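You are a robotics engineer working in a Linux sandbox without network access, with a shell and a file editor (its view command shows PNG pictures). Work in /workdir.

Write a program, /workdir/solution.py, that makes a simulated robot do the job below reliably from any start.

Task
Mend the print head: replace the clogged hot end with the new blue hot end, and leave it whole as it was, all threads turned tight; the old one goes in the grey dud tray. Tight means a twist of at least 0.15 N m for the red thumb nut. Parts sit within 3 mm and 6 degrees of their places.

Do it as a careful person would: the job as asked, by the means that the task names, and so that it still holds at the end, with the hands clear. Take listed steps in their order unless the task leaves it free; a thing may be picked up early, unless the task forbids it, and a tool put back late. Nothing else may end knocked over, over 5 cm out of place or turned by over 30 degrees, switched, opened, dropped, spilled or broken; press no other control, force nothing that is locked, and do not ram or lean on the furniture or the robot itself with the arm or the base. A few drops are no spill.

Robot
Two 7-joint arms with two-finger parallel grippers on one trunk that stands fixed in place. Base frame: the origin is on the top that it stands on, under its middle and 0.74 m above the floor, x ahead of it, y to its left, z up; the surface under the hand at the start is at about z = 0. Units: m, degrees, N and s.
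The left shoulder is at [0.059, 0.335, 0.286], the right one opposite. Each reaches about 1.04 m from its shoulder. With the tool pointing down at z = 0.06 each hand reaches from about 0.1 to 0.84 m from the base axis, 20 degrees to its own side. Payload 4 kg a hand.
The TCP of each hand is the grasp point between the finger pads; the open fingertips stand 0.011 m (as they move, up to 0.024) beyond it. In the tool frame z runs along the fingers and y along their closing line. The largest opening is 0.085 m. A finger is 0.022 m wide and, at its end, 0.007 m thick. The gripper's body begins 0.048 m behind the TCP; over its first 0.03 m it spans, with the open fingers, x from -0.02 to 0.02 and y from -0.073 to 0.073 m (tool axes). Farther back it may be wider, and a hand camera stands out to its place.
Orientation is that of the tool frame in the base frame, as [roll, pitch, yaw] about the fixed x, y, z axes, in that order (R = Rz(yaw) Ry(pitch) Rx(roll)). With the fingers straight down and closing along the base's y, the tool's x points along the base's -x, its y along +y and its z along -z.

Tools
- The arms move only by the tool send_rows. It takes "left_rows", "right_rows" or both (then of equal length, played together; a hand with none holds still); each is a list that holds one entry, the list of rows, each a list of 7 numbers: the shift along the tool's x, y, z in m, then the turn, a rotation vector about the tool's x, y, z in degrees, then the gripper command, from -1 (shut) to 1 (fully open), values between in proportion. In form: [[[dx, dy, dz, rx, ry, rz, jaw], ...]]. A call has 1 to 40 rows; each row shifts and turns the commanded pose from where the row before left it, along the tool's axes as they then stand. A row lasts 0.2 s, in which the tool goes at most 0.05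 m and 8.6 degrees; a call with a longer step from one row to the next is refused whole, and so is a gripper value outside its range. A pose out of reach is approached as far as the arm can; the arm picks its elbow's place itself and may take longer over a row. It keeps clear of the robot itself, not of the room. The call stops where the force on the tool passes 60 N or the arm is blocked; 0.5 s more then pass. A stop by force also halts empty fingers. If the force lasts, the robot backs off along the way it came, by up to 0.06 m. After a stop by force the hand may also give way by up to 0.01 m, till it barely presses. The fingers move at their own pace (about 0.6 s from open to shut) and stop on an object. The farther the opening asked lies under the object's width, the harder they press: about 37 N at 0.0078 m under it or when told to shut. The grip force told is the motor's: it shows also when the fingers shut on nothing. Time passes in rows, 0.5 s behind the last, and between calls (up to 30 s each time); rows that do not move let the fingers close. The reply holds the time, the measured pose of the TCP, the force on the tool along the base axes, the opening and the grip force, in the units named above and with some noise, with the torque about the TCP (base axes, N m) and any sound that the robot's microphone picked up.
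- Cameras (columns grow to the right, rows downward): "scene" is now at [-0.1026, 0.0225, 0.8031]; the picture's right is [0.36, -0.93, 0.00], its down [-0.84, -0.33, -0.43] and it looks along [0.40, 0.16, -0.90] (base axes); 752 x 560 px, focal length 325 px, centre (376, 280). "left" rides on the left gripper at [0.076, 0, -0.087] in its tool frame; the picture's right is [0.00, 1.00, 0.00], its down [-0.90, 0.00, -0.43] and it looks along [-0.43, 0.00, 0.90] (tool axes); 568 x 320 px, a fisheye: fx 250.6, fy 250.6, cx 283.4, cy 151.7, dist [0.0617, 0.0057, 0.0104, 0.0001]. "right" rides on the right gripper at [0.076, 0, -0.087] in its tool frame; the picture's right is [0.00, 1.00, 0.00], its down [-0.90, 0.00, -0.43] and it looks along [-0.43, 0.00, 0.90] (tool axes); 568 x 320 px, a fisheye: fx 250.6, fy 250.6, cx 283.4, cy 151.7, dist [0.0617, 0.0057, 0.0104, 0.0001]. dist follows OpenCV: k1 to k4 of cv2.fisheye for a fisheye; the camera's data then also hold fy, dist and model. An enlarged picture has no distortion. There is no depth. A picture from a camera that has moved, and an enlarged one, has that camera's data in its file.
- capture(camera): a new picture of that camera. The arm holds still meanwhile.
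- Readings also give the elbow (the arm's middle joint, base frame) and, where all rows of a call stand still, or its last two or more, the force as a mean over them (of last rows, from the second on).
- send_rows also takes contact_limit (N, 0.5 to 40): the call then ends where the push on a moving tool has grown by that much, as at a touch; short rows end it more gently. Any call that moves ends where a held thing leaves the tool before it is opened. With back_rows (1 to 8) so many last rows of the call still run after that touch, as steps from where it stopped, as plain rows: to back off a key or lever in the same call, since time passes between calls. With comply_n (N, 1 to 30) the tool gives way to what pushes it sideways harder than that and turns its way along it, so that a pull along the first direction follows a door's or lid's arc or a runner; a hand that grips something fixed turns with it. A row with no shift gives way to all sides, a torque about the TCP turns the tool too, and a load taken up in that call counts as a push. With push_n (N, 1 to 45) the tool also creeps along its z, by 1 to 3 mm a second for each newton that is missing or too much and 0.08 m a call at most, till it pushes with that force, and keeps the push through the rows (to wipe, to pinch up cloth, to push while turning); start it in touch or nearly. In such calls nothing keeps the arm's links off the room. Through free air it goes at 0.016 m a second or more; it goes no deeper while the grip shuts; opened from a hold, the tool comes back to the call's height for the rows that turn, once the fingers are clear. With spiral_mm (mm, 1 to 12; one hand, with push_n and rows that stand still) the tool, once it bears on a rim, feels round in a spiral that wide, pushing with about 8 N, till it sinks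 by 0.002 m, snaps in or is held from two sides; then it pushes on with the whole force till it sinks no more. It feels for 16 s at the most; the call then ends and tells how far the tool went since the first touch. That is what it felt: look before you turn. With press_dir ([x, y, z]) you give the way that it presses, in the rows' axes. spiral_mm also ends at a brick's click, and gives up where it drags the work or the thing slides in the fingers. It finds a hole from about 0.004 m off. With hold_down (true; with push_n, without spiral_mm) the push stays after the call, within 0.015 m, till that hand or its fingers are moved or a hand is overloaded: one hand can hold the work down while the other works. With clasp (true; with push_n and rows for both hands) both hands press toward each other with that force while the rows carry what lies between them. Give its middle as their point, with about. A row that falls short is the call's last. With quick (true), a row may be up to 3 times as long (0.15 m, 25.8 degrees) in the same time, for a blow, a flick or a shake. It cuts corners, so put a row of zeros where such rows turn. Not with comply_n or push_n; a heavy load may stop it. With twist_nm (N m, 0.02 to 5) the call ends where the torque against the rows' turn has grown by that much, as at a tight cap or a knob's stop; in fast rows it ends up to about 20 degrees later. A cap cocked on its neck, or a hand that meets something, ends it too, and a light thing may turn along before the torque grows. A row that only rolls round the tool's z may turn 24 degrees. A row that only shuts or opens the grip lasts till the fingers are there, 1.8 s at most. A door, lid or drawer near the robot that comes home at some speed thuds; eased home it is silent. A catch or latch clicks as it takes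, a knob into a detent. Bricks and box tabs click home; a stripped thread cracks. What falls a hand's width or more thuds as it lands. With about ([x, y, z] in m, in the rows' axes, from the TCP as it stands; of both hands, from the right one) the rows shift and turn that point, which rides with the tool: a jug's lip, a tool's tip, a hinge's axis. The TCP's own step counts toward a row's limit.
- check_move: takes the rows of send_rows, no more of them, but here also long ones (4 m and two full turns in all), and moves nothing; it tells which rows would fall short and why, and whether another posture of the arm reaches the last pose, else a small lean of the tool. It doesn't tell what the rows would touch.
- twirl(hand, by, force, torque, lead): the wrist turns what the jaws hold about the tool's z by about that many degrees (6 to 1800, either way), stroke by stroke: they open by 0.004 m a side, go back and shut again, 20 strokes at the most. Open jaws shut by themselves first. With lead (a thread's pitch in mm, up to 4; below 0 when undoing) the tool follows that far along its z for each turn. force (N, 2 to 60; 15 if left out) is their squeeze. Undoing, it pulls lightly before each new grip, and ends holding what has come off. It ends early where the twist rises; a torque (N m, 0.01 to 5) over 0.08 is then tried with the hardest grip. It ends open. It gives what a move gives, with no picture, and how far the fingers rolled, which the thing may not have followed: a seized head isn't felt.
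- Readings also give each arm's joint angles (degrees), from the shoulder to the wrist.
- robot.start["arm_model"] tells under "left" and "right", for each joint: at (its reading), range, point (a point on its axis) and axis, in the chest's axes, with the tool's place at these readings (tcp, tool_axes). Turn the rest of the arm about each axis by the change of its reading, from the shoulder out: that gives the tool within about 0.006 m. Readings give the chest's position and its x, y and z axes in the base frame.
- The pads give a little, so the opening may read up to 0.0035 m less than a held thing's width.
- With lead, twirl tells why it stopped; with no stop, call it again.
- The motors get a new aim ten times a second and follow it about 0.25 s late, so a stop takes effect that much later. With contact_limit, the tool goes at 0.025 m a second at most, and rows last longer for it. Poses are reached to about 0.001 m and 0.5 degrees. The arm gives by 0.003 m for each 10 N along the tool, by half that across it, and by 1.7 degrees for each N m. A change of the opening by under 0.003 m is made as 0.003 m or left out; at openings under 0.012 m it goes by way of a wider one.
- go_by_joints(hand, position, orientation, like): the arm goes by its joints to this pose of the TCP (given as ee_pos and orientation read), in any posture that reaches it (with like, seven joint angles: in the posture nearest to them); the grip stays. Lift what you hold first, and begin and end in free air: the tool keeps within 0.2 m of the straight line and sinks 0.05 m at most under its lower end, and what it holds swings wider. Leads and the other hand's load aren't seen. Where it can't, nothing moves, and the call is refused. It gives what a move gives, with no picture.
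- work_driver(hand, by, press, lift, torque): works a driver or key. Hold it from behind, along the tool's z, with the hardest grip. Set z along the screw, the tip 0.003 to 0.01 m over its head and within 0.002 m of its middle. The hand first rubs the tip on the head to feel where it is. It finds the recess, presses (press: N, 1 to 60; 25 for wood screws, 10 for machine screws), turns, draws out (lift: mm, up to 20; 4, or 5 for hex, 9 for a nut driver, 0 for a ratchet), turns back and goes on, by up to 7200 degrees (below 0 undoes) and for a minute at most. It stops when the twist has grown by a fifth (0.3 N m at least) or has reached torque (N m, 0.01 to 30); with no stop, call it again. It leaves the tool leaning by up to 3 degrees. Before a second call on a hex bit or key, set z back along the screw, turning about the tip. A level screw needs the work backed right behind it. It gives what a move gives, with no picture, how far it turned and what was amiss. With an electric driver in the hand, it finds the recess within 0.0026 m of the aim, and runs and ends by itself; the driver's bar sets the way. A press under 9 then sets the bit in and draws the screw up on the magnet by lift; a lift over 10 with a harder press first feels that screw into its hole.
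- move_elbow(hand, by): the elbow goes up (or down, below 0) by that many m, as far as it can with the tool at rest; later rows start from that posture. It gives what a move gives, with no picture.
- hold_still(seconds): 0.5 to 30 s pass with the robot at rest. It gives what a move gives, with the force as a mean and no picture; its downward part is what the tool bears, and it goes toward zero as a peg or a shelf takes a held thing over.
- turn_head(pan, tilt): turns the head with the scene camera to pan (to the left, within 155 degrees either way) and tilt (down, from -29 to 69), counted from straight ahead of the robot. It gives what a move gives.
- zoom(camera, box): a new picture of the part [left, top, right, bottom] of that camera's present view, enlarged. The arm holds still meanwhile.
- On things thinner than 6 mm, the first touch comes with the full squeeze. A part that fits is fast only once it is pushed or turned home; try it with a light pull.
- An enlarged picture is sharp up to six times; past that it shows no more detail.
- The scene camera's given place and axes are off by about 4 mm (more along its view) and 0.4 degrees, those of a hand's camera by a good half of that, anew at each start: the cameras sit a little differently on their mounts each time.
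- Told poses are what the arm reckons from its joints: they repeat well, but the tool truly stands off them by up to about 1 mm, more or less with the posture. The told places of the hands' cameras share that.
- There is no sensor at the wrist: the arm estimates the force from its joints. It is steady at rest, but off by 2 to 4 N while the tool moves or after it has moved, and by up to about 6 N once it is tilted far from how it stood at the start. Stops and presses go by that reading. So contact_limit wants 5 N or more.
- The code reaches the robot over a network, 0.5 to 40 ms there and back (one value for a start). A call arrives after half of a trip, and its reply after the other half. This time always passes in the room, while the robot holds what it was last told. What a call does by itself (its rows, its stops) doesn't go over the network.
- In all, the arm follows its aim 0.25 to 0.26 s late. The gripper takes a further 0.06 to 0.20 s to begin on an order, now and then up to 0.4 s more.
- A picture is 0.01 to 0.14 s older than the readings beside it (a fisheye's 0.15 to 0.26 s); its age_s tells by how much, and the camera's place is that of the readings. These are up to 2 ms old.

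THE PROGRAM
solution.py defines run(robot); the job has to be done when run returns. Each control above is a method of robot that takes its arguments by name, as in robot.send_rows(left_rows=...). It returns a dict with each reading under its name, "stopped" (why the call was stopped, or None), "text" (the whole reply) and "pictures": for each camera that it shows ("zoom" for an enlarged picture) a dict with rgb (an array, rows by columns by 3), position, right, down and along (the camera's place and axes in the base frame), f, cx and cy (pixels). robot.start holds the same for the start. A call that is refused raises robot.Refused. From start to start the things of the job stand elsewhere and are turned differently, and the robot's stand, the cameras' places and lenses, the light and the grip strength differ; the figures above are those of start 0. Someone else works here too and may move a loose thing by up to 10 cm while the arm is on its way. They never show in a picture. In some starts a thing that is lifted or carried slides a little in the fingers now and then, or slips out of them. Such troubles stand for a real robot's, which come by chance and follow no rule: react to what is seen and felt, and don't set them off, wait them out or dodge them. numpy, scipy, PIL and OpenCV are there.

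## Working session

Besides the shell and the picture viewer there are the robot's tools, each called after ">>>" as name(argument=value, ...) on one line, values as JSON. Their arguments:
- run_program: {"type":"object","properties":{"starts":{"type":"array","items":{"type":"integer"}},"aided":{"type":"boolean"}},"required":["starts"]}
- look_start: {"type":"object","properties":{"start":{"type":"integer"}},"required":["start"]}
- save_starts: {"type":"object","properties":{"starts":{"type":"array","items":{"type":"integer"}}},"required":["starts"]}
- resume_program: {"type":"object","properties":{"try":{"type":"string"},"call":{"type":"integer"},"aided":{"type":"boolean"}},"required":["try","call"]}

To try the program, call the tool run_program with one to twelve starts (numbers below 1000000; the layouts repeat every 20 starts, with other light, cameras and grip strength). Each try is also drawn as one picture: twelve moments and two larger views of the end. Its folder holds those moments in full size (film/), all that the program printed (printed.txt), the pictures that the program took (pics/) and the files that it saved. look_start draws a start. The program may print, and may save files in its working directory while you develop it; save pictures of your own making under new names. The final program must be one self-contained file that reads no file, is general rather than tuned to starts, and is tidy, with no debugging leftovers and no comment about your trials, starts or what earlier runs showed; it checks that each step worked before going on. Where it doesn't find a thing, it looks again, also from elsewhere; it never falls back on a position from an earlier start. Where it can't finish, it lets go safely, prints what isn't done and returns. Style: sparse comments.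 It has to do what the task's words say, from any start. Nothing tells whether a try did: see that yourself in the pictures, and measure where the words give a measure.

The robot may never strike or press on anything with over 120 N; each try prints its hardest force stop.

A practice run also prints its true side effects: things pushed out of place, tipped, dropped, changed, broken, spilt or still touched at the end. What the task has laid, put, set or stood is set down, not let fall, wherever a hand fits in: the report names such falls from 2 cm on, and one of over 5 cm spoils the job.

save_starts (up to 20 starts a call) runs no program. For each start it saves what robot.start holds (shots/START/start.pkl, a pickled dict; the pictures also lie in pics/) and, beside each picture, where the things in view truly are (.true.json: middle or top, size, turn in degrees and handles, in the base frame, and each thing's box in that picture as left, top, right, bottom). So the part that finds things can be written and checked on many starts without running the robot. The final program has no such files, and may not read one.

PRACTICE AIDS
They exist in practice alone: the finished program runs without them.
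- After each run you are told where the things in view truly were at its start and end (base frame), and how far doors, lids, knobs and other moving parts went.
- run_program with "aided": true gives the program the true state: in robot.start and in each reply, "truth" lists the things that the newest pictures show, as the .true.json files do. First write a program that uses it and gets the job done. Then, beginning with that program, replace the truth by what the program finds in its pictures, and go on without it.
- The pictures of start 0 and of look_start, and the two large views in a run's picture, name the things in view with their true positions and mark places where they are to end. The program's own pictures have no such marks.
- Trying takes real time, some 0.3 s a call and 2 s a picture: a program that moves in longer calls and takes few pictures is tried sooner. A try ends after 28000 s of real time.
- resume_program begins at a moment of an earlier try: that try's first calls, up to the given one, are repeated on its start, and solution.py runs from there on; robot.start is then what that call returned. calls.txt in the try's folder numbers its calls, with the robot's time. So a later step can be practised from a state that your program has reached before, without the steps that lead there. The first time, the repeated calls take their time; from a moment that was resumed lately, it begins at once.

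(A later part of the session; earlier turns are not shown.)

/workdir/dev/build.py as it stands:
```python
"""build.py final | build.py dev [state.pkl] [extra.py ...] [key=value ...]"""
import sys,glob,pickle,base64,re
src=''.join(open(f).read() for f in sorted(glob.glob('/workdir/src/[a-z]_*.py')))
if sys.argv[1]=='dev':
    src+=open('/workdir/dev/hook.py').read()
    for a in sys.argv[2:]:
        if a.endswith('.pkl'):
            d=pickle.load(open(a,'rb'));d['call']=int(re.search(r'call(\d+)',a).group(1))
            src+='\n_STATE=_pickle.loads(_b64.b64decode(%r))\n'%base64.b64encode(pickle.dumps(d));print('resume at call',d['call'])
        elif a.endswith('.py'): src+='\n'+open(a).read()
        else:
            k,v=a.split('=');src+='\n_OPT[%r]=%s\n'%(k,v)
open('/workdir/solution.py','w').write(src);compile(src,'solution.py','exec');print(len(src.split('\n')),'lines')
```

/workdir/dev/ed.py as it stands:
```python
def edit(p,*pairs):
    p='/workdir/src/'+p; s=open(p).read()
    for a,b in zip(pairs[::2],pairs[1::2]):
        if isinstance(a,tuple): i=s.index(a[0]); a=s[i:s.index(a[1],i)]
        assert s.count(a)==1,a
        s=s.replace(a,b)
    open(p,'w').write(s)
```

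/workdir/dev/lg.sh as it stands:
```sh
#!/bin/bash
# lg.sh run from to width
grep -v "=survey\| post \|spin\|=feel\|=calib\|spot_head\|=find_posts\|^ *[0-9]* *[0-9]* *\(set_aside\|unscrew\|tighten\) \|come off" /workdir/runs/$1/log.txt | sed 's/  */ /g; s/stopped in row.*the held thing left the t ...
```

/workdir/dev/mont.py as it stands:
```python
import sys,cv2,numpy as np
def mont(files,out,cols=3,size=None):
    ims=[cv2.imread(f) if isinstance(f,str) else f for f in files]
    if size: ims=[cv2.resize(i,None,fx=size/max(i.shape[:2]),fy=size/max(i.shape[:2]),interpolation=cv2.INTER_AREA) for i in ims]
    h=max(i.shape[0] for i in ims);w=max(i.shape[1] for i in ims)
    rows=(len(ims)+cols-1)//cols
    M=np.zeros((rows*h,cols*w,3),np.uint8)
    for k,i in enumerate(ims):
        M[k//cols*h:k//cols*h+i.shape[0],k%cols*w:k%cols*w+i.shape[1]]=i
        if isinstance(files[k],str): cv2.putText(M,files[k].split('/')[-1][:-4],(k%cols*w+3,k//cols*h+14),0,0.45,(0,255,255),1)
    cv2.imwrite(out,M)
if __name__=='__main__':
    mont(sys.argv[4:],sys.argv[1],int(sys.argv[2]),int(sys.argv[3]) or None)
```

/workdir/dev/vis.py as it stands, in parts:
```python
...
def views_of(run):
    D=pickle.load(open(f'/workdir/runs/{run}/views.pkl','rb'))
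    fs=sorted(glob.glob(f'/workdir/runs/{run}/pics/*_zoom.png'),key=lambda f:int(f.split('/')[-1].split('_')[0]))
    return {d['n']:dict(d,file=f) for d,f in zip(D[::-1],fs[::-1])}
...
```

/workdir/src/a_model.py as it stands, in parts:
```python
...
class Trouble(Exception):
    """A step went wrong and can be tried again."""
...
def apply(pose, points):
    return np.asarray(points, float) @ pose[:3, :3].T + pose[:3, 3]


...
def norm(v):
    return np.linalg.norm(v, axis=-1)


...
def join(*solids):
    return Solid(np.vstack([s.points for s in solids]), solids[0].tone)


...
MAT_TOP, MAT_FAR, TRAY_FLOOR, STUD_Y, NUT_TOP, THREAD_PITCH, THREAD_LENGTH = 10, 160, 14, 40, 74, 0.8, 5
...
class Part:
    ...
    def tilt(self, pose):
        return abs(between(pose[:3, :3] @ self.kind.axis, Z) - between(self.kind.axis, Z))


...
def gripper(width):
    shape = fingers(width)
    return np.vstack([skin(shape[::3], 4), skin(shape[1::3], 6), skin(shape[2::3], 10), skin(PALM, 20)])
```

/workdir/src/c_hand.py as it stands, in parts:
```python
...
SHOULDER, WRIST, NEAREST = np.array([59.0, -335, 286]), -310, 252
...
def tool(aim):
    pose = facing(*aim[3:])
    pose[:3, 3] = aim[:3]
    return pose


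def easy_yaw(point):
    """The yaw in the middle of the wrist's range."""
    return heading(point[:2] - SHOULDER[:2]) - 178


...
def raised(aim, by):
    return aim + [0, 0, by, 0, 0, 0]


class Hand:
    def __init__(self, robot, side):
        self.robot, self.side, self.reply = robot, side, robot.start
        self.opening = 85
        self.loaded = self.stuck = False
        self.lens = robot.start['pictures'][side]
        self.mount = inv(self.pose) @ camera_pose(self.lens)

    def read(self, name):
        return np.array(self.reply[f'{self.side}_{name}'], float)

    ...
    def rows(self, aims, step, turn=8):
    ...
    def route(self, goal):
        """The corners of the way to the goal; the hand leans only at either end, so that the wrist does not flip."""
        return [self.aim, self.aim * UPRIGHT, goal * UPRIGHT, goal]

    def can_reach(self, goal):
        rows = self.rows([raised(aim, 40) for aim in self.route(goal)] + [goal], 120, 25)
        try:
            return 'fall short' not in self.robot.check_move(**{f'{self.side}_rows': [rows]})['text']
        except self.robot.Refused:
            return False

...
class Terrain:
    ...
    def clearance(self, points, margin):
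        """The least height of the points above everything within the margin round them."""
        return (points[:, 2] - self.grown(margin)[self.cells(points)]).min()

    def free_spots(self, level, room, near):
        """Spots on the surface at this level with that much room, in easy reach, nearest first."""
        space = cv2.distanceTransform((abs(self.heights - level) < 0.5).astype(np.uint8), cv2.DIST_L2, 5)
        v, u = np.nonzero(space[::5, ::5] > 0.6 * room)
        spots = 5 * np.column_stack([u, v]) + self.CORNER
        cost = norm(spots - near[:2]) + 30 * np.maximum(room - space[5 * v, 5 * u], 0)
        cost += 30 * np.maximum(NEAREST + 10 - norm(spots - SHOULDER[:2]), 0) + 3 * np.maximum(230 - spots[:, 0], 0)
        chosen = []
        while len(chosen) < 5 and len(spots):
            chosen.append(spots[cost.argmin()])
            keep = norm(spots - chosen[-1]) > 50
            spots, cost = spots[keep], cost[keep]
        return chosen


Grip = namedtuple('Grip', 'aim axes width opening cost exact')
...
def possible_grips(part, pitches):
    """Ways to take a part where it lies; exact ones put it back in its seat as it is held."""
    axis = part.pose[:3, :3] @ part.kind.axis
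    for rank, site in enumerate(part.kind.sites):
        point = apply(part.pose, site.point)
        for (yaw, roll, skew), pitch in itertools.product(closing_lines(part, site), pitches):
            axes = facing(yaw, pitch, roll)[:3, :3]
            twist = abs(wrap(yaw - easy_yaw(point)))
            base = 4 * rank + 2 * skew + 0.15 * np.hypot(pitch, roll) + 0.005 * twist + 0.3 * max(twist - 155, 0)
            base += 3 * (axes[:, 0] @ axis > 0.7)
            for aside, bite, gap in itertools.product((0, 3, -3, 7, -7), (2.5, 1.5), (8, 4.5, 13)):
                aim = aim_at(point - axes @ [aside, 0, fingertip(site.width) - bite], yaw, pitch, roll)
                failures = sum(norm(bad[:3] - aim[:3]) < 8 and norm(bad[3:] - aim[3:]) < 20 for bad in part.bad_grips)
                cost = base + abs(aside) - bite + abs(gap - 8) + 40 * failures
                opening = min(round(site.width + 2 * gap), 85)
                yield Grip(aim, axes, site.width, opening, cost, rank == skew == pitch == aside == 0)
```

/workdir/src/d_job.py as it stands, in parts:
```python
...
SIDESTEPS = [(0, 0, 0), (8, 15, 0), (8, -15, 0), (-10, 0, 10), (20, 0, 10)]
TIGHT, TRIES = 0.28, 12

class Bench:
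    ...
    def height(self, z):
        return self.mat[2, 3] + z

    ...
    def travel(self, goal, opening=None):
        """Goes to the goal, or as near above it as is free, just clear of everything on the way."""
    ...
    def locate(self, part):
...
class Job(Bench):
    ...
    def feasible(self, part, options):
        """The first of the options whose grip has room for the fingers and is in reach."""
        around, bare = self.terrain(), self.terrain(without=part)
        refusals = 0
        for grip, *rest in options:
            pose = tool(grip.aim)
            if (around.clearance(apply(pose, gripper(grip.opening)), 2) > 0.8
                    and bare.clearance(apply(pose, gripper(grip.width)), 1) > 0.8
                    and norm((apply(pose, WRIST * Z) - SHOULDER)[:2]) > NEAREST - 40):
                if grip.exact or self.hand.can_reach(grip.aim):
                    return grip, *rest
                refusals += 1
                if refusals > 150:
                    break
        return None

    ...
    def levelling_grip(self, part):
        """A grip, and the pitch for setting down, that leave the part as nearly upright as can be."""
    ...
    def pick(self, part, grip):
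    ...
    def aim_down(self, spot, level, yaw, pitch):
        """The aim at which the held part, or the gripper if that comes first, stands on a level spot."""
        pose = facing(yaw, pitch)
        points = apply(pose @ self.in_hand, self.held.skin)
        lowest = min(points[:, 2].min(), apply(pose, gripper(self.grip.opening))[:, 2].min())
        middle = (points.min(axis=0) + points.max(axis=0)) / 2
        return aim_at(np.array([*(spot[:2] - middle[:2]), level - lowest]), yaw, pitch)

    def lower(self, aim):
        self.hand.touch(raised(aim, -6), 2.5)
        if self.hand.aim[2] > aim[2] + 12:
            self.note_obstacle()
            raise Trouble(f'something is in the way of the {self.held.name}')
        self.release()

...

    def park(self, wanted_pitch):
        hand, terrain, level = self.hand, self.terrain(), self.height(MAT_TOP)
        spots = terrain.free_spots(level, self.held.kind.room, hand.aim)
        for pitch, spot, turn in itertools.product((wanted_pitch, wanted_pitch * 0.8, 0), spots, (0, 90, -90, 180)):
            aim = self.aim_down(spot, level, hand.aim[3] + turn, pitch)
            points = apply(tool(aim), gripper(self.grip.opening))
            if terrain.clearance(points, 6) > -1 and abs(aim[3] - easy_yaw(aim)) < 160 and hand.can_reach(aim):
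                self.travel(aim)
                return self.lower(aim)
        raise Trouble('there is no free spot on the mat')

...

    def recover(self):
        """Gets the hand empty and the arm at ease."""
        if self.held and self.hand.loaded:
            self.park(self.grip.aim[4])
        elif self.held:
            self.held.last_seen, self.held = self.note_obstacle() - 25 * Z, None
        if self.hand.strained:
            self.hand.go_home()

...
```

```bash
cd /workdir; dev/lg.sh 024_start35 400 840 200 | grep -v "=inspect"| head -70; echo; dev/lg.sh 024_start26 0 800 260 | grep -B3 -A2 ">> send\|STOP"; dev/lg.sh 024_start23 0 800 260 | grep -B4 -A6 "missed"
```

```text
 403 744 =look_at_held 0.17 inhand -19.9 0.4 -22.0 ypr 179.8 0.2 -0.1 err [-0.6 0.2 0.9] Tyaw 0.0 Ttilt 0 c1.00 
 410 754 =insert dz 0.03 
 420 768 =locate new hot end 330.3 -68.9 42.2 ypr 0.5 0.0 0.0 err [-1.2 1. 1.2] Tyaw 0.0 Ttilt 0 
 420 768 #### step 8 real 1360
 427 776 =locate fan shroud 389.2 -234.8 27.2 ypr 5.0 0.0 0.0 err [0.2 0.2 1.2] Tyaw 5.0 Ttilt 0 
 433 784 pick fan shroud grip[ 389.2 -234.8 52.5 -85. 0. 0. ] o46 c-2.1
 442 794 =pick w 30.0 j[ 20. 30. 6. 125. -8. 25. 86.] 
 442 794 insert fan shroud 330.3 -69.9 58.2 ypr 0.5 0.0 0.0 None
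 444 795 =look_at_held 0.12 inhand 0.3 0.3 -25.2 ypr 90.0 -0.2 -0.0 err [0.2 0.3 1.1] Tyaw 5.0 Ttilt 0 c0.88 
 446 799 DROP fan shroud at 29.0 -81.8 96.1 ypr 2.5 -0.4 0.3
 447 800 !! insert
 454 809 =locate fan shroud 362.4 -163.8 30.9 ypr 10.8 -4.0 9.9 err [ 0.8 -0.3 1.2] Tyaw 11.0 Ttilt 8 cpu 7
 455 809 pick fan shroud grip[ 361.9 -170.1 55.4 -79.2 15. 4. ] o46 c0.2
 461 824 =pick w 30.0 j[ 2. 31. -15. 132. -28. 15. 112.] 
 467 834 =lower [0.3 0.3 0.4] at [ 417.5 -199. 54.6 -79.6 0. 0. ] j[ 25. 33. 7. 118. -8. 30. 88.] 
 474 842 =locate fan shroud 418.2 -202.0 27.2 ypr 11.7 0.0 0.0 err [0.4 0.8 1.2] Tyaw 12.0 Ttilt 0 
 480 850 pick fan shroud grip[ 418.2 -202. 52.5 -78.3 0. 0. ] o46 c-2.1
 490 861 !! pick the fingers missed the fan shroud
 503 887 =locate fan shroud 343.0 -266.6 27.2 ypr 0.4 0.0 0.0 err [1. 0.3 1.2] Tyaw 0.0 Ttilt 0 cpu 26
 513 923 pick fan shroud grip[ 343. -266.6 52.5 -89.6 0. 0. ] o46 c-2.1
 521 934 =pick w 30.0 j[ 15. 27. 3. 134. -5. 19. 84.] 
 521 934 insert fan shroud 330.1 -70.1 58.2 ypr 0.4 0.0 0.0 None
 523 935 =look_at_held 0.32 inhand -0.0 0.3 -24.8 ypr 89.8 -0.3 0.0 err [0.3 0.4 1. ] Tyaw 0.0 Ttilt 0 c0.90 
 527 941 =look_at_held 0.30 inhand -0.2 0.3 -24.6 ypr 89.8 -0.3 0.0 err [0.4 0.7 1.3] Tyaw 0.0 Ttilt 1 c0.88 
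 533 950 =insert dz 0.12 
 541 959 =locate fan shroud 330.4 -70.3 58.2 ypr 0.6 0.0 0.0 err [0.4 0.6 1.2] Tyaw 0.0 Ttilt 0 
 541 959 #### step 9 real 1692
 553 976 =locate left nut 332.3 22.1 22.5 ypr -39.6 84.9 76.7 err [-0.1 0.2 1.5] Tyaw 64.0 Ttilt 90 cpu 6
 554 976 pick left nut grip[ 330.8 19.1 42.5 -116.3 15. 0. ] o39 c-0.2
 563 990 =pick w 22.1 j[ 48. 35. -1. 122. -20. 9. 34.] 
 569 1003 =lower [ 0.5 -0.4 -0.8] at [297. 37. 37.2 -26.5 -45. 0. ] j[ 96. 54. 18. 103. 37. 49. 40.] 
 572 1010 >> joints [0.48, -0.2004, 0.3998] [-179.8, -0.3, 90.2] [14.4, 17.6, -3.6, 68.4, 0.8, 94.1, 72.4] 
 580 1021 =locate left nut 323.7 23.6 22.1 ypr 20.9 84.0 48.0 err [0.6 0.2 0.8] Tyaw 154.0 Ttilt 90 
 581 1021 pick left nut grip[ 315.7 27.7 42.6 -207.3 0. 0. ] o32 c11.4
 590 1037 =pick w 22.3 j[ 77. 42. 34. 108. -36. 41. -49.] 
 594 1047 STOP send_rows [0.2902, 0.0411, 0.033] [-3.2, 1.0, 1.3] [102.6, 61.1, 20.8, 97.6, 36.8, 56.8, -145.0] [-0.0152, 0.032, 0.487] stops so far: 1 | stopped in row 16 (right hand): the arm was bl
 596 1049 =lower [ 0.2 0.3 -0.2] at [ 289.9 40.8 33.2 -207.5 55. 0. ] j[ 103. 61. 21. 98. 37. 57. -145.] 
 599 1063 >> joints [0.48, -0.1999, 0.3995] [-179.8, -0.1, 90.0] [15.4, 17.6, -2.4, 68.3, 0.6, 94.2, 72.4] 
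 606 1073 =locate left nut 321.6 25.3 22.2 ypr -101.3 74.4 -72.6 err [0.5 1. 1. ] Tyaw 152.0 Ttilt 90 
 607 1073 pick left nut grip[ 313.7 29.6 42.8 -208.1 0. 0. ] o39 c7.9
 615 1089 =pick w 22.1 j[ 79. 43. 37. 108. -38. 42. -48.] 
 621 1101 =lower [ 0.6 -0.3 0.2] at [ 290.4 40.4 32.8 -208.2 55. 0. ] j[ 102. 61. 21. 97. 36. 57. -145.] 
 624 1114 >> joints [0.48, -0.2, 0.3999] [-179.9, -0.1, 89.8] [15.4, 17.6, -2.3, 68.4, 0.6, 94.1, 72.2] 
 631 1124 =locate left nut 321.6 24.2 22.0 ypr -88.5 82.9 -59.5 err [ 0.5 -0.1 0.8] Tyaw 152.0 Ttilt 90 
 631 1124 pick left nut grip[ 319.9 25.2 42.6 -208.8 0. 0. ] o32 c4.4
 637 1138 =pick w 22.3 j[ 79. 43. 38. 109. -40. 41. -47.] 
 643 1150 =lower [-0.1 -1.1 -0.7] at [ 294.5 38.6 35.1 -209.1 55. 0. ] j[ 102. 61. 22. 97. 35. 57. -144.] 
 646 1162 >> joints [0.4803, -0.2, 0.3998] [-179.9, -0.1, 89.9] [15.9, 17.6, -1.5, 68.4, 0.3, 94.1, 72.6] 
 652 1171 =locate left nut 320.5 22.7 22.0 ypr 32.0 83.1 61.6 err [0.5 0.4 0.8] Tyaw 151.0 Ttilt 90 
 653 1171 pick left nut grip[ 316.2 25.2 42.6 -209.8 0. 0. ] o32 c7.4
 663 1190 =pick w 22.3 j[ 78. 43. 37. 108. -38. 42. -49.] 
 669 1202 =lower [ 0.6 0.3 -0.3] at [ 293. 39.4 33.2 -209.8 55. 0. ] j[ 101. 61. 21. 96. 35. 58. -144.] 
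 672 1214 >> joints [0.4794, -0.2004, 0.3999] [-179.9, 0.0, 89.8] [15.2, 17.6, -2.6, 68.4, 0.7, 94.2, 72.1] 
 679 1225 =locate left nut 321.8 24.1 22.3 ypr -86.0 82.5 -55.9 err [ 0.8 -0.1 1.1] Tyaw 151.0 Ttilt 90 
 679 1225 pick left nut grip[ 320.1 25.1 42.9 -209.8 0. 0. ] o32 c4.4
 688 1242 =pick w 22.3 j[ 76. 43. 34. 108. -36. 41. -51.] 
 694 1254 =lower [-0.6 0.3 -0.1] at [ 294.7 39.4 34.1 -209.9 55. 0. ] j[ 102. 62. 22. 96. 34. 58. -143.] 
 697 1266 >> joints [0.4794, -0.1996, 0.3996] [-179.9, 0.1, 89.8] [14.8, 17.6, -3.5, 68.4, 1.2, 94.1, 71.7] 
 704 1276 =locate left nut 320.9 24.4 22.5 ypr -89.1 83.5 -58.5 err [-0.1 0.2 1.3] Tyaw 150.0 Ttilt 90 
 704 1276 pick left nut grip[ 319.2 25.4 43.1 -210.5 0. 0. ] o32 c4.4
 713 1294 =pick w 22.1 j[ 79. 43. 38. 108. -39. 42. -49.] 
 719 1306 =lower [ 1.1 -0.3 0.2] at [ 293.9 39.7 34.4 -210.1 55. 0. ] j[ 101. 61. 21. 96. 34. 58. -143.] 
 722 1318 >> joints [0.4797, -0.2001, 0.3996] [180.0, 0.2, 90.0] [16.0, 17.5, -1.8, 68.6, 0.7, 94.0, 72.4] 
 728 1327 =locate left nut 321.5 24.0 22.4 ypr -91.8 83.4 -60.9 err [0.5 0.8 1.2] Tyaw 150.0 Ttilt 90 
 728 1327 pick left nut grip[ 319.8 25. 43.1 -210.7 0. 0. ] o32 c4.4
 738 1346 =pick w 22.3 j[ 78. 43. 37. 108. -38. 42. -50.] 
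 744 1358 =lower [-0.8 -0.1 -0.4] at [ 294.6 39.9 35.2 -210.7 55. 0. ] j[ 102. 62. 23. 95. 32. 58. -142.] 
 747 1370 >> joints [0.4802, -0.2004, 0.3999] [180.0, -0.1, 89.9] [14.8, 17.5, -3.2, 68.4, 0.8, 94.0, 72.2] 
 754 1380 =locate left nut 320.8 24.0 22.5 ypr 35.2 82.9 65.8 err [-0.2 0.8 1.3] Tyaw 150.0 Ttilt 90 
 754 1380 pick left nut grip[ 319. 25. 43.1 -210.8 0. 0. ] o32 c4.4

 442 733 =pick w 29.9 j[ 59. 27. 9. 134. -13. 19. 52.] 
 442 733 insert fan shroud 280.4 29.4 57.7 ypr 0.0 0.0 0.0 None
 444 734 =look_at_held 0.99 inhand 1.0 0.1 -26.4 ypr 90.3 0.1 -0.2 err [ 0.3 -0.2 0.4] Tyaw 0.0 Ttilt 0 c0.94 
 445 736 >> send_rows [0.2405, -0.0952, 0.0834] 0.0 [1.3, -0.7, -0.3] NATURAL SLIP
 445 736 !! insert
 452 744 =inspect [240.6 -96.4 32. ] ['1575:0.90', 'z26.3 p-1 r0'] cpu 9
--
 476 783 =inspect [266.2 -11.6 70.7] ['1575:0.89', 'z41.8 p-28 r1'] cpu 7
 476 783 =locate fan shroud 241.4 -27.1 41.8 ypr 33.4 -28.2 0.6 err [ 0.5 0.3 -0. ] Tyaw 33.0 Ttilt 27 cpu 7
 476 783 pick fan shroud grip[231.4 -33.8 64.1 -56.6 0. 28.2] o46 c2.0
 479 801 >> send_rows [0.2316, -0.0325, 0.0864] 0.0462 [0.9, -1.2, 0.8] right hand out of reach, approached as far as the arm can: row 2 (row 2: joint 4 at its end (1 is at the shoulder); short by 0.005 m and 0.0 degrees)
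 480 801 !! pick the arm did not get where it was sent
 480 801 !! set_aside the arm did not get where it was sent
--
 491 821 =inspect [241.4 -27.1 41.8] ['1:0.90', 'z41.8 p-28 r1'] 
 491 821 =locate fan shroud 241.5 -27.2 41.8 ypr 33.5 -28.2 0.6 err [ 0.5 0.3 -0.1] Tyaw 33.0 Ttilt 27 
 491 821 pick fan shroud grip[ 231.5 -33.9 64.1 -236.5 0. -28.2] o46 c2.3
 497 839 >> send_rows [0.2322, -0.0318, 0.0795] 0.0462 [-1.8, -0.5, 1.9] right hand out of reach, approached as far as the arm can: row 4 (row 4: joint 4 at its end (1 is at the shoulder); short by 0.005 m and 0.0 degrees)
 498 839 !! pick the arm did not get where it was sent
 498 839 !! set_aside the arm did not get where it was sent
 345 613 >> joints [0.4798, -0.2, 0.3999] [-179.9, -0.1, 90.0] [15.0, 17.6, -3.0, 68.4, 0.8, 94.1, 72.2] 
 351 620 =inspect [ 377.8 -136.4 21.6] ['1:0.90', 'z21.7 p-0 r89'] 
 351 620 =locate new hot end 377.1 -137.6 22.0 ypr -28.1 0.0 0.0 err [0.2 0.6 1. ] Tyaw 62.0 Ttilt 90 
 357 628 pick new hot end grip[ 359.5 -128.2 43.8 -28.1 0. 0. ] o38 c-1.9
 366 638 !! pick the fingers missed the new hot end
 373 644 =inspect [ 377.1 -137.6 22. ] ['1:0.00', 'z-45.5 p-6 r20'] NONE T [([0.377, -0.235, 0.021], -138.0, 90)] 
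 385 658 =inspect [ 362.6 -223.1 26. ] ['432:0.83', 'z21.7 p1 r-1'] cpu 4
 385 658 =locate new hot end 380.3 -237.9 22.0 ypr -40.6 0.0 0.0 err [-0.1 0. 1. ] Tyaw -48.0 Ttilt 90 cpu 4
 391 670 pick new hot end grip[ 365.1 -224.9 43.8 -40.6 0. 0. ] o38 c-1.9
 399 680 =pick w 22.1 j[ 15. 31. -4. 129. 5. 21. 116.] 
 399 680 insert new hot end 330.4 -20.4 42.0 ypr 0.1 0.0 0.0 None
```

```bash
cd /workdir && cat dev/show.py; python - <<'EOF'
exec(open('/workdir/dev/vis.py').read())
print([n for n in views_of('024_start35') if 540<n<660])
EOF
python dev/show.py 400 024_start35:550 024_start35:553 024_start35:577 024_start35:580 024_start35:603 024_start35:606 024_start35:628 024_start35:631
```

```text
"""show.py size run:n[:crop] ..."""
exec(open('/workdir/dev/vis.py').read())
size=int(sys.argv[1]); ims=[]
for a in sys.argv[2:]:
    a=a.split(':'); D=views_of(a[0]); n=max(k for k in D if k<=int(a[1])); v=V(a[0],n)
    ims.append(draw(v,[Solid(v.d['point'][None],None)],crop=int(a[2]) if len(a)>2 else 70,size=size,col=None,gain=1.3))
mont(ims,'v/a.png',min(len(ims),max(1,1600//size)),size)
[652, 649, 631, 627, 606, 602, 580, 576, 553, 550, 547, 544, 541]
```

View /workdir/v/a.png

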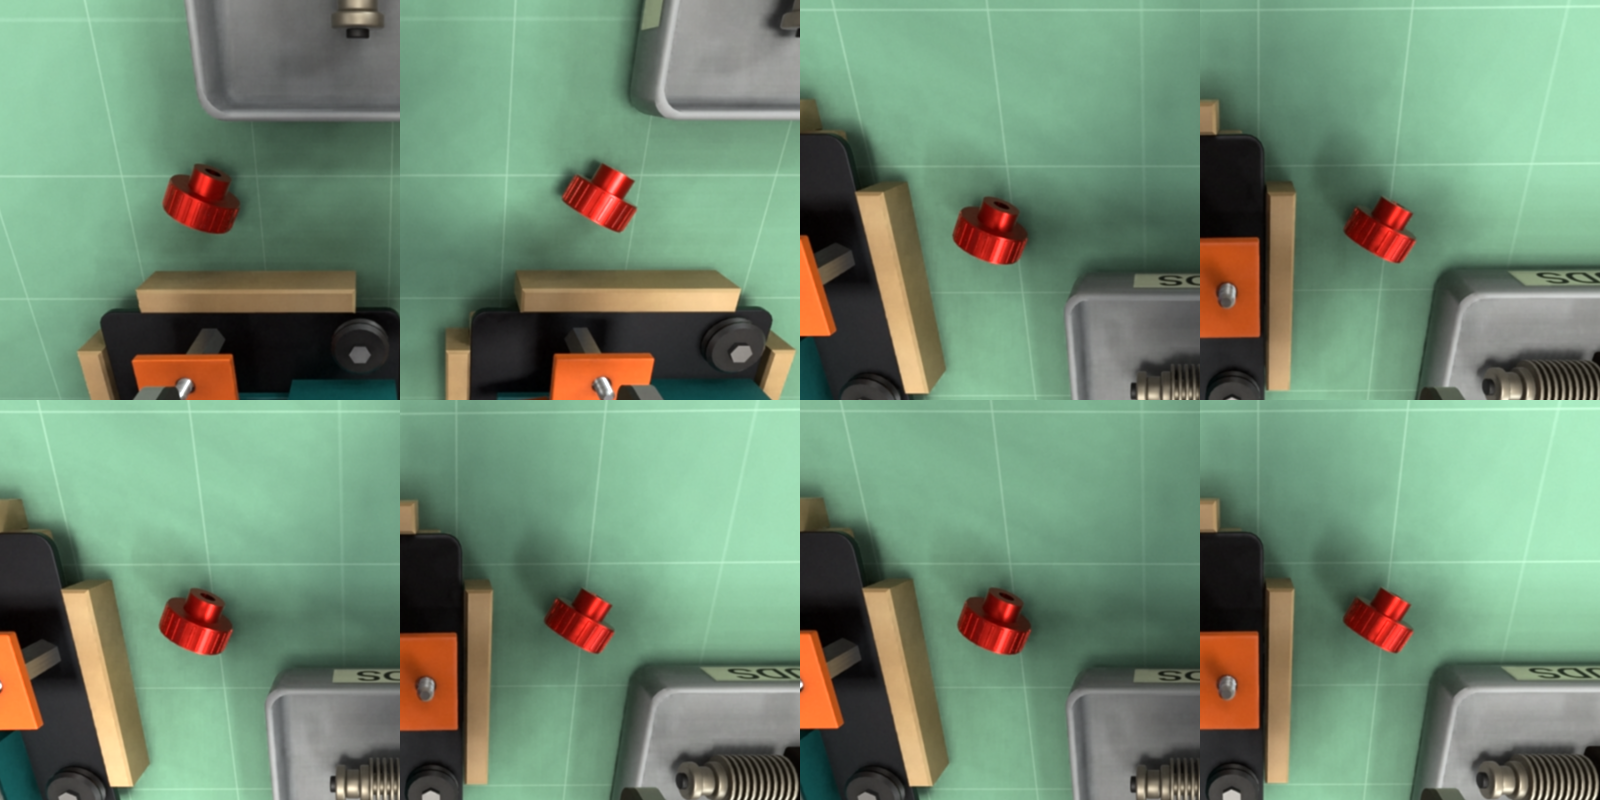

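```bash
cd /workdir && python - <<'EOF'
exec(open('dev/ed.py').read())
edit('c_hand.py',
"""        rows = self.rows([raised(aim, 40) for aim in self.route(goal)] + [goal], 120, 25)
""","""        rows = self.rows([raised(aim, 40) for aim in self.route(goal)] + [goal], 120, 25)
""",
"""class Hand:
""","""def is_easy(aim):
    \"\"\"Whether the wrist keeps its distance from the shoulder and the trunk.\"\"\"
    wrist = apply(tool(aim), WRIST * Z)
    return norm(wrist - SHOULDER) > NEAREST - 5 and wrist[0] > 125


class Hand:
""",
("    def free_spots(self","        spots = 5 *"),'''    def free_spots(self, level, least, room, near):
        """Spots on the surface at this level, in easy reach and with that much room if it can be had."""
        space = cv2.distanceTransform((abs(self.heights - level) < 0.5).astype(np.uint8), cv2.DIST_L2, 5)
        v, u = np.nonzero(space[::5, ::5] > least)
''',
"while len(chosen) < 5 and","while len(chosen) < 8 and",
"""                yield Grip(aim, axes, site.width, opening, cost, rank == skew == pitch == aside == 0)""",
"""                yield Grip(aim, axes, site.width, opening, cost, rank == skew == pitch == round(roll) == aside == 0)""")
edit('d_job.py',
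"TIGHT, TRIES = 0.28, 12","TIGHT, TRIES = 0.28, 20",
("            if (around.clearance(apply(pose, gripper(grip.opening)), 2) > 0.8","                if grip.exact or"),
'''            if (is_easy(grip.aim) and around.clearance(apply(pose, gripper(grip.opening)), 2) > 0.8
                    and bare.clearance(apply(pose, gripper(grip.width)), 1) > 0.8):
''',
("    def park(self, wanted_pitch):","    def recover"),'''    def park(self, wanted_pitch, spare_room=0):
        hand, terrain, level, room = self.hand, self.terrain(), self.height(MAT_TOP), self.held.kind.room
        spots = terrain.free_spots(level, 0.6 * room, room + spare_room, hand.aim)
        for pitch, spot, turn in itertools.product((wanted_pitch, wanted_pitch * 0.8, 0), spots, (0, 90, -90, 180)):
            aim = self.aim_down(spot, level, hand.aim[3] + turn, pitch)
            points = apply(tool(aim), gripper(self.grip.opening))
            if (is_easy(aim) and abs(aim[3] - easy_yaw(aim)) < 160 and terrain.clearance(points, 6) > -1
                    and hand.can_reach(aim)):
                self.travel(aim)
                return self.lower(aim)
        raise Trouble('there is no free spot on the mat')

    def set_aside(self, part):
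        """Puts a part on the mat; one that needs righting gets room for a leaning grip."""
        grip, pitch = self.levelling_grip(part)
        tilted = part.tilt(part.pose) > 30
        self.pick(part, grip)
        if tilted:
            part.bad_grips.append(grip.aim)
        self.park(pitch, 45 * tilted)

''')
EOF
grep -n "Grip(aim, None" src/d_job.py
```

```text
457:                self.take_hold(nut, Grip(aim, None, 23, 39, 0, False), pose)
```

```bash
cd /workdir
rm -rf src_c5a; cp -r src src_c5a; python dev/build.py dev notight=1 dev/drops.py
```

```text
1481 lines
```

>>> run_program(starts=[35,24,29,38], aided=true)

```text
start 35: the program ran to its end; ended at 1420 s after 834 calls; force stops 0; side effects: none; picture: runs/025_start35/film.png
truly, at the start (base frame, m): new blue hot end middle [0.468, -0.258, 0.021], turned 40.0 degrees; orange fan shroud middle [0.319, -0.07, 0.054], turned -90.0 degrees; red thumb nut middle [0.33, -0.03, 0.065], turned -90.0 degrees; red thumb nut middle [0.33, -0.11, 0.065], turned -90.0 degrees; clogged hot end middle [0.326, -0.07, 0.041], turned -90.0 degrees; dud tray top [0.385, 0.105, 0.014], turned -90.0 degrees; print head leaflet middle [0.622, -0.008, 0.133], turned -90.0 degrees; grey dud tray middle [0.385, 0.105, 0.023], turned -90.0 degrees; print head carriage middle [0.346, -0.07, 0.044], turned -90.0 degrees; print head board middle [0.35, -0.07, 0.015], turned -90.0 degrees; orange club t-shirt middle [0.315, -0.684, 0.033], its own corners (two of the hem, then the upper outer ends) [[0.249, -0.687, 0.002], [0.305, -0.689, 0.001], [0.343, -0.783, 0.001], [0.257, -0.606, 0.006]], the middle of its top edge [0.397, -0.69, 0.002], 20% lying open
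truly, at the end (base frame, m): new blue hot end middle [0.327, -0.069, 0.041], turned 131.0 degrees; orange fan shroud middle [0.319, -0.069, 0.054], turned -90.0 degrees; red thumb nut middle [0.33, -0.03, 0.07], turned -82.0 degrees; red thumb nut middle [0.33, -0.11, 0.07], turned -37.0 degrees; clogged hot end middle [0.386, 0.11, 0.025], turned 179.0 degrees; dud tray top [0.385, 0.106, 0.014], turned -91.0 degrees; print head carriage middle [0.346, -0.07, 0.044], turned -90.0 degrees; print head board middle [0.35, -0.07, 0.015], turned -90.0 degrees; grey dud tray middle [0.385, 0.106, 0.023], turned -91.0 degrees; print head leaflet middle [0.622, -0.008, 0.133], turned -90.0 degrees
Trying again: it slipped out of the fingers
Trying again: it slipped out of the fingers
Trying again: it slipped out of the fingers
Trying again: it slipped out of the fingers
Trying again: the fingers missed the new hot end
Trying again: it slipped out of the fingers
Trying again: it slipped out of the fingers
Trying again: it slipped out of the fingers
Trying again: it slipped out of the fingers
The print head is mended.

start 24: the program ran to its end; ended at 1265 s after 785 calls; force stops 0; side effects: none; picture: runs/025_start24/film.png
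truly, at the start (base frame, m): new blue hot end middle [0.356, -0.149, 0.021], turned 151.0 degrees; orange fan shroud middle [0.319, -0.02, 0.054], turned -90.0 degrees; red thumb nut middle [0.33, 0.02, 0.065], turned -90.0 degrees; red thumb nut middle [0.33, -0.06, 0.065], turned -90.0 degrees; clogged hot end middle [0.326, -0.02, 0.041], turned -90.0 degrees; dud tray top [0.385, 0.155, 0.014], turned -90.0 degrees; print head leaflet middle [0.606, -0.04, 0.133], turned -91.0 degrees; print head carriage middle [0.346, -0.02, 0.044], turned -90.0 degrees; grey dud tray middle [0.385, 0.155, 0.023], turned -90.0 degrees; print head board middle [0.35, -0.02, 0.015], turned -90.0 degrees
truly, at the end (base frame, m): new blue hot end middle [0.327, -0.019, 0.041], turned -97.0 degrees; orange fan shroud middle [0.319, -0.02, 0.054], turned -89.0 degrees; red thumb nut middle [0.33, 0.02, 0.07], turned -21.0 degrees; red thumb nut middle [0.33, -0.06, 0.07], turned 104.0 degrees; clogged hot end middle [0.387, 0.155, 0.025], turned -89.0 degrees; dud tray top [0.385, 0.155, 0.014], turned -90.0 degrees; print head carriage middle [0.346, -0.02, 0.044], turned -90.0 degrees; print head board middle [0.35, -0.02, 0.015], turned -90.0 degrees; print head leaflet middle [0.606, -0.04, 0.133], turned -91.0 degrees; grey dud tray middle [0.385, 0.155, 0.023], turned -90.0 degrees
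Trying again: it slipped out of the fingers
Trying again: it slipped out of the fingers
Trying again: it slipped out of the fingers
Trying again: it slipped out of the fingers
Trying again: it slipped out of the fingers
Trying again: it slipped out of the fingers
Trying again: it slipped out of the fingers
Trying again: it slipped out of the fingers
Trying again: it slipped out of the fingers
Trying again: it slipped out of the fingers
The print head is mended.

start 29: the program ran to its end; ended at 1279 s after 778 calls; force stops 0; side effects: none; picture: runs/025_start29/film.png
truly, at the start (base frame, m): new blue hot end middle [0.387, -0.317, 0.021], turned 95.0 degrees; orange fan shroud middle [0.319, -0.12, 0.054], turned -90.0 degrees; red thumb nut middle [0.33, -0.08, 0.065], turned -90.0 degrees; red thumb nut middle [0.33, -0.16, 0.065], turned -90.0 degrees; clogged hot end middle [0.326, -0.12, 0.041], turned -90.0 degrees; dud tray top [0.385, 0.055, 0.014], turned -90.0 degrees; print head leaflet middle [0.621, -0.157, 0.133], turned -89.0 degrees; grey dud tray middle [0.385, 0.055, 0.023], turned -90.0 degrees; print head carriage middle [0.346, -0.12, 0.044], turned -90.0 degrees; print head board middle [0.35, -0.12, 0.015], turned -90.0 degrees; orange club t-shirt middle [0.315, -0.734, 0.033], its own corners (two of the hem, then the upper outer ends) [[0.249, -0.737, 0.002], [0.306, -0.739, 0.001], [0.343, -0.833, 0.001], [0.258, -0.656, 0.006]], the middle of its top edge [0.397, -0.74, 0.002], 20% lying open
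truly, at the end (base frame, m): new blue hot end middle [0.326, -0.12, 0.041], turned -91.0 degrees; orange fan shroud middle [0.319, -0.119, 0.054], turned -90.0 degrees; red thumb nut middle [0.33, -0.079, 0.07], turned 137.0 degrees; red thumb nut middle [0.33, -0.159, 0.07], turned -178.0 degrees; clogged hot end middle [0.384, 0.054, 0.025], turned 89.0 degrees; dud tray top [0.385, 0.055, 0.014], turned -90.0 degrees; print head carriage middle [0.346, -0.119, 0.044], turned -90.0 degrees; print head board middle [0.35, -0.12, 0.015], turned -90.0 degrees; grey dud tray middle [0.385, 0.055, 0.023], turned -90.0 degrees; print head leaflet middle [0.621, -0.157, 0.133], turned -89.0 degrees
Trying again: it slipped out of the fingers
Trying again: it slipped out of the fingers
Trying again: it slipped out of the fingers
Trying again: it slipped out of the fingers
Trying again: it slipped out of the fingers
Trying again: it slipped out of the fingers
Trying again: it slipped out of the fingers
Trying again: it slipped out of the fingers
The print head is mended.

start 38: the program ran to its end; ended at 1343 s after 813 calls; force stops 0; side effects: none; picture: runs/025_start38/film.png
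truly, at the start (base frame, m): new blue hot end middle [0.324, -0.163, 0.021], turned 71.0 degrees; orange fan shroud middle [0.269, 0.03, 0.054], turned -90.0 degrees; red thumb nut middle [0.28, 0.07, 0.065], turned -90.0 degrees; red thumb nut middle [0.28, -0.01, 0.065], turned -90.0 degrees; clogged hot end middle [0.276, 0.03, 0.041], turned -90.0 degrees; dud tray top [0.335, 0.205, 0.014], turned -90.0 degrees; print head leaflet middle [0.563, 0.014, 0.133], turned -87.0 degrees; grey dud tray middle [0.335, 0.205, 0.023], turned -90.0 degrees; print head carriage middle [0.296, 0.03, 0.044], turned -90.0 degrees; print head board middle [0.3, 0.03, 0.015], turned -90.0 degrees
truly, at the end (base frame, m): new blue hot end middle [0.276, 0.031, 0.041], turned 90.0 degrees; orange fan shroud middle [0.27, 0.031, 0.054], turned -91.0 degrees; red thumb nut middle [0.28, 0.07, 0.07], turned 35.0 degrees; red thumb nut middle [0.28, -0.01, 0.07], turned 172.0 degrees; clogged hot end middle [0.337, 0.203, 0.025], turned 90.0 degrees; dud tray top [0.335, 0.205, 0.014], turned -90.0 degrees; print head carriage middle [0.296, 0.03, 0.044], turned -91.0 degrees; print head board middle [0.3, 0.03, 0.015], turned -90.0 degrees; print head leaflet middle [0.563, 0.014, 0.133], turned -87.0 degrees; grey dud tray middle [0.335, 0.205, 0.023], turned -90.0 degrees
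Trying again: it slipped out of the fingers
Trying again: it slipped out of the fingers
Trying again: it slipped out of the fingers
Trying again: it slipped out of the fingers
Trying again: it slipped out of the fingers
Trying again: it slipped out of the fingers
Trying again: it slipped out of the fingers
Trying again: the fingers missed the right nut
Trying again: it slipped out of the fingers
The print head is mended.
```

```bash
cd /workdir; for s in 35 24 29 38; do echo == $s; dev/lg.sh 025_start$s 0 900 170 | grep "STOP\|>> send\|=insert\|missed\|NONE" ; python - <<EOF
import re
L=open('/workdir/runs/025_start$s/log.txt').read().split('\n')
print('picks per step',[sum(' pick ' in l and '!!' not in l for l in b.split('\n')) for b in '\n'.join(L).split('####')[1:]])
for l in L:
    m=re.search(r'=locate.*err \[(.*?)\]',l)
    if m and max(abs(float(x)) for x in m.group(1).split())>3.2: print(' '.join(l.split()))
last=0
for l in L:
    if ' insert ' in l and '!!' not in l: pass
    if '=look_at_held' in l: last=int(l.split()[0])
    if '=insert' in l: print(int(l.split()[0])-last,end=' ')
print()
EOF
done
```

```text
== 35
 398 741 !! pick the fingers missed the new hot end
 477 864 =insert dz 0.17 
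 571 995 =insert dz -0.17 
 610 1046 =inspect [330.1 -29.2 66.6] NONE T [([0.235, 0.028, 0.019], -63.0, 180), ([0.333, -0.152, 0.021], -13.0, 90)] 
 692 1188 =insert dz -0.80 
 812 1378 =insert dz -0.30 
picks per step [0, 1, 0, 2, 0, 0, 3, 5, 3, 4, 4, 0]
9 9 6 7 
== 24
 433 732 =insert dz -0.20 
 528 870 =insert dz 0.21 
 605 983 =insert dz -0.30 
 709 1154 >> send_rows [0.321, -0.087, 0.1097] 0.0 [-0.9, 0.6, 1.2] NATURAL SLIP
 731 1183 >> send_rows [0.3121, -0.1121, 0.0724] 0.0 [-2.9, 1.4, -0.7] NATURAL SLIP
 764 1225 =insert dz -0.50 
picks per step [0, 0, 1, 2, 0, 0, 3, 3, 3, 3, 6, 0]
9 6 6 7 
== 29
 156 331 =inspect [ 329.5 -167.7 66.9] NONE T [([0.327, -0.035, 0.019], -67.0, 180), ([0.278, -0.276, 0.019], -157.0, 180)] 
 385 666 =insert dz -0.10 
 468 778 =insert dz -0.64 
 572 931 =insert dz -0.40 
 755 1238 =insert dz -0.91 
picks per step [0, 0, 0, 2, 0, 0, 2, 3, 3, 4, 6, 0]
255 473 =locate clogged hot end 303.1 -138.9 44.8 ypr -42.5 0.0 0.0 err [-0.9 -0.2 3.8] Tyaw 165.0 Ttilt 108 cpu 4
9 9 8 20 
== 38
 422 718 =insert dz -0.06 
 515 844 =insert dz 0.04 
 629 1028 =insert dz -0.60 
 708 1174 !! pick the fingers missed the right nut
 793 1302 =insert dz -0.50 
picks per step [0, 0, 0, 2, 0, 0, 3, 3, 3, 4, 6, 0]
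9 8 9 9 
```

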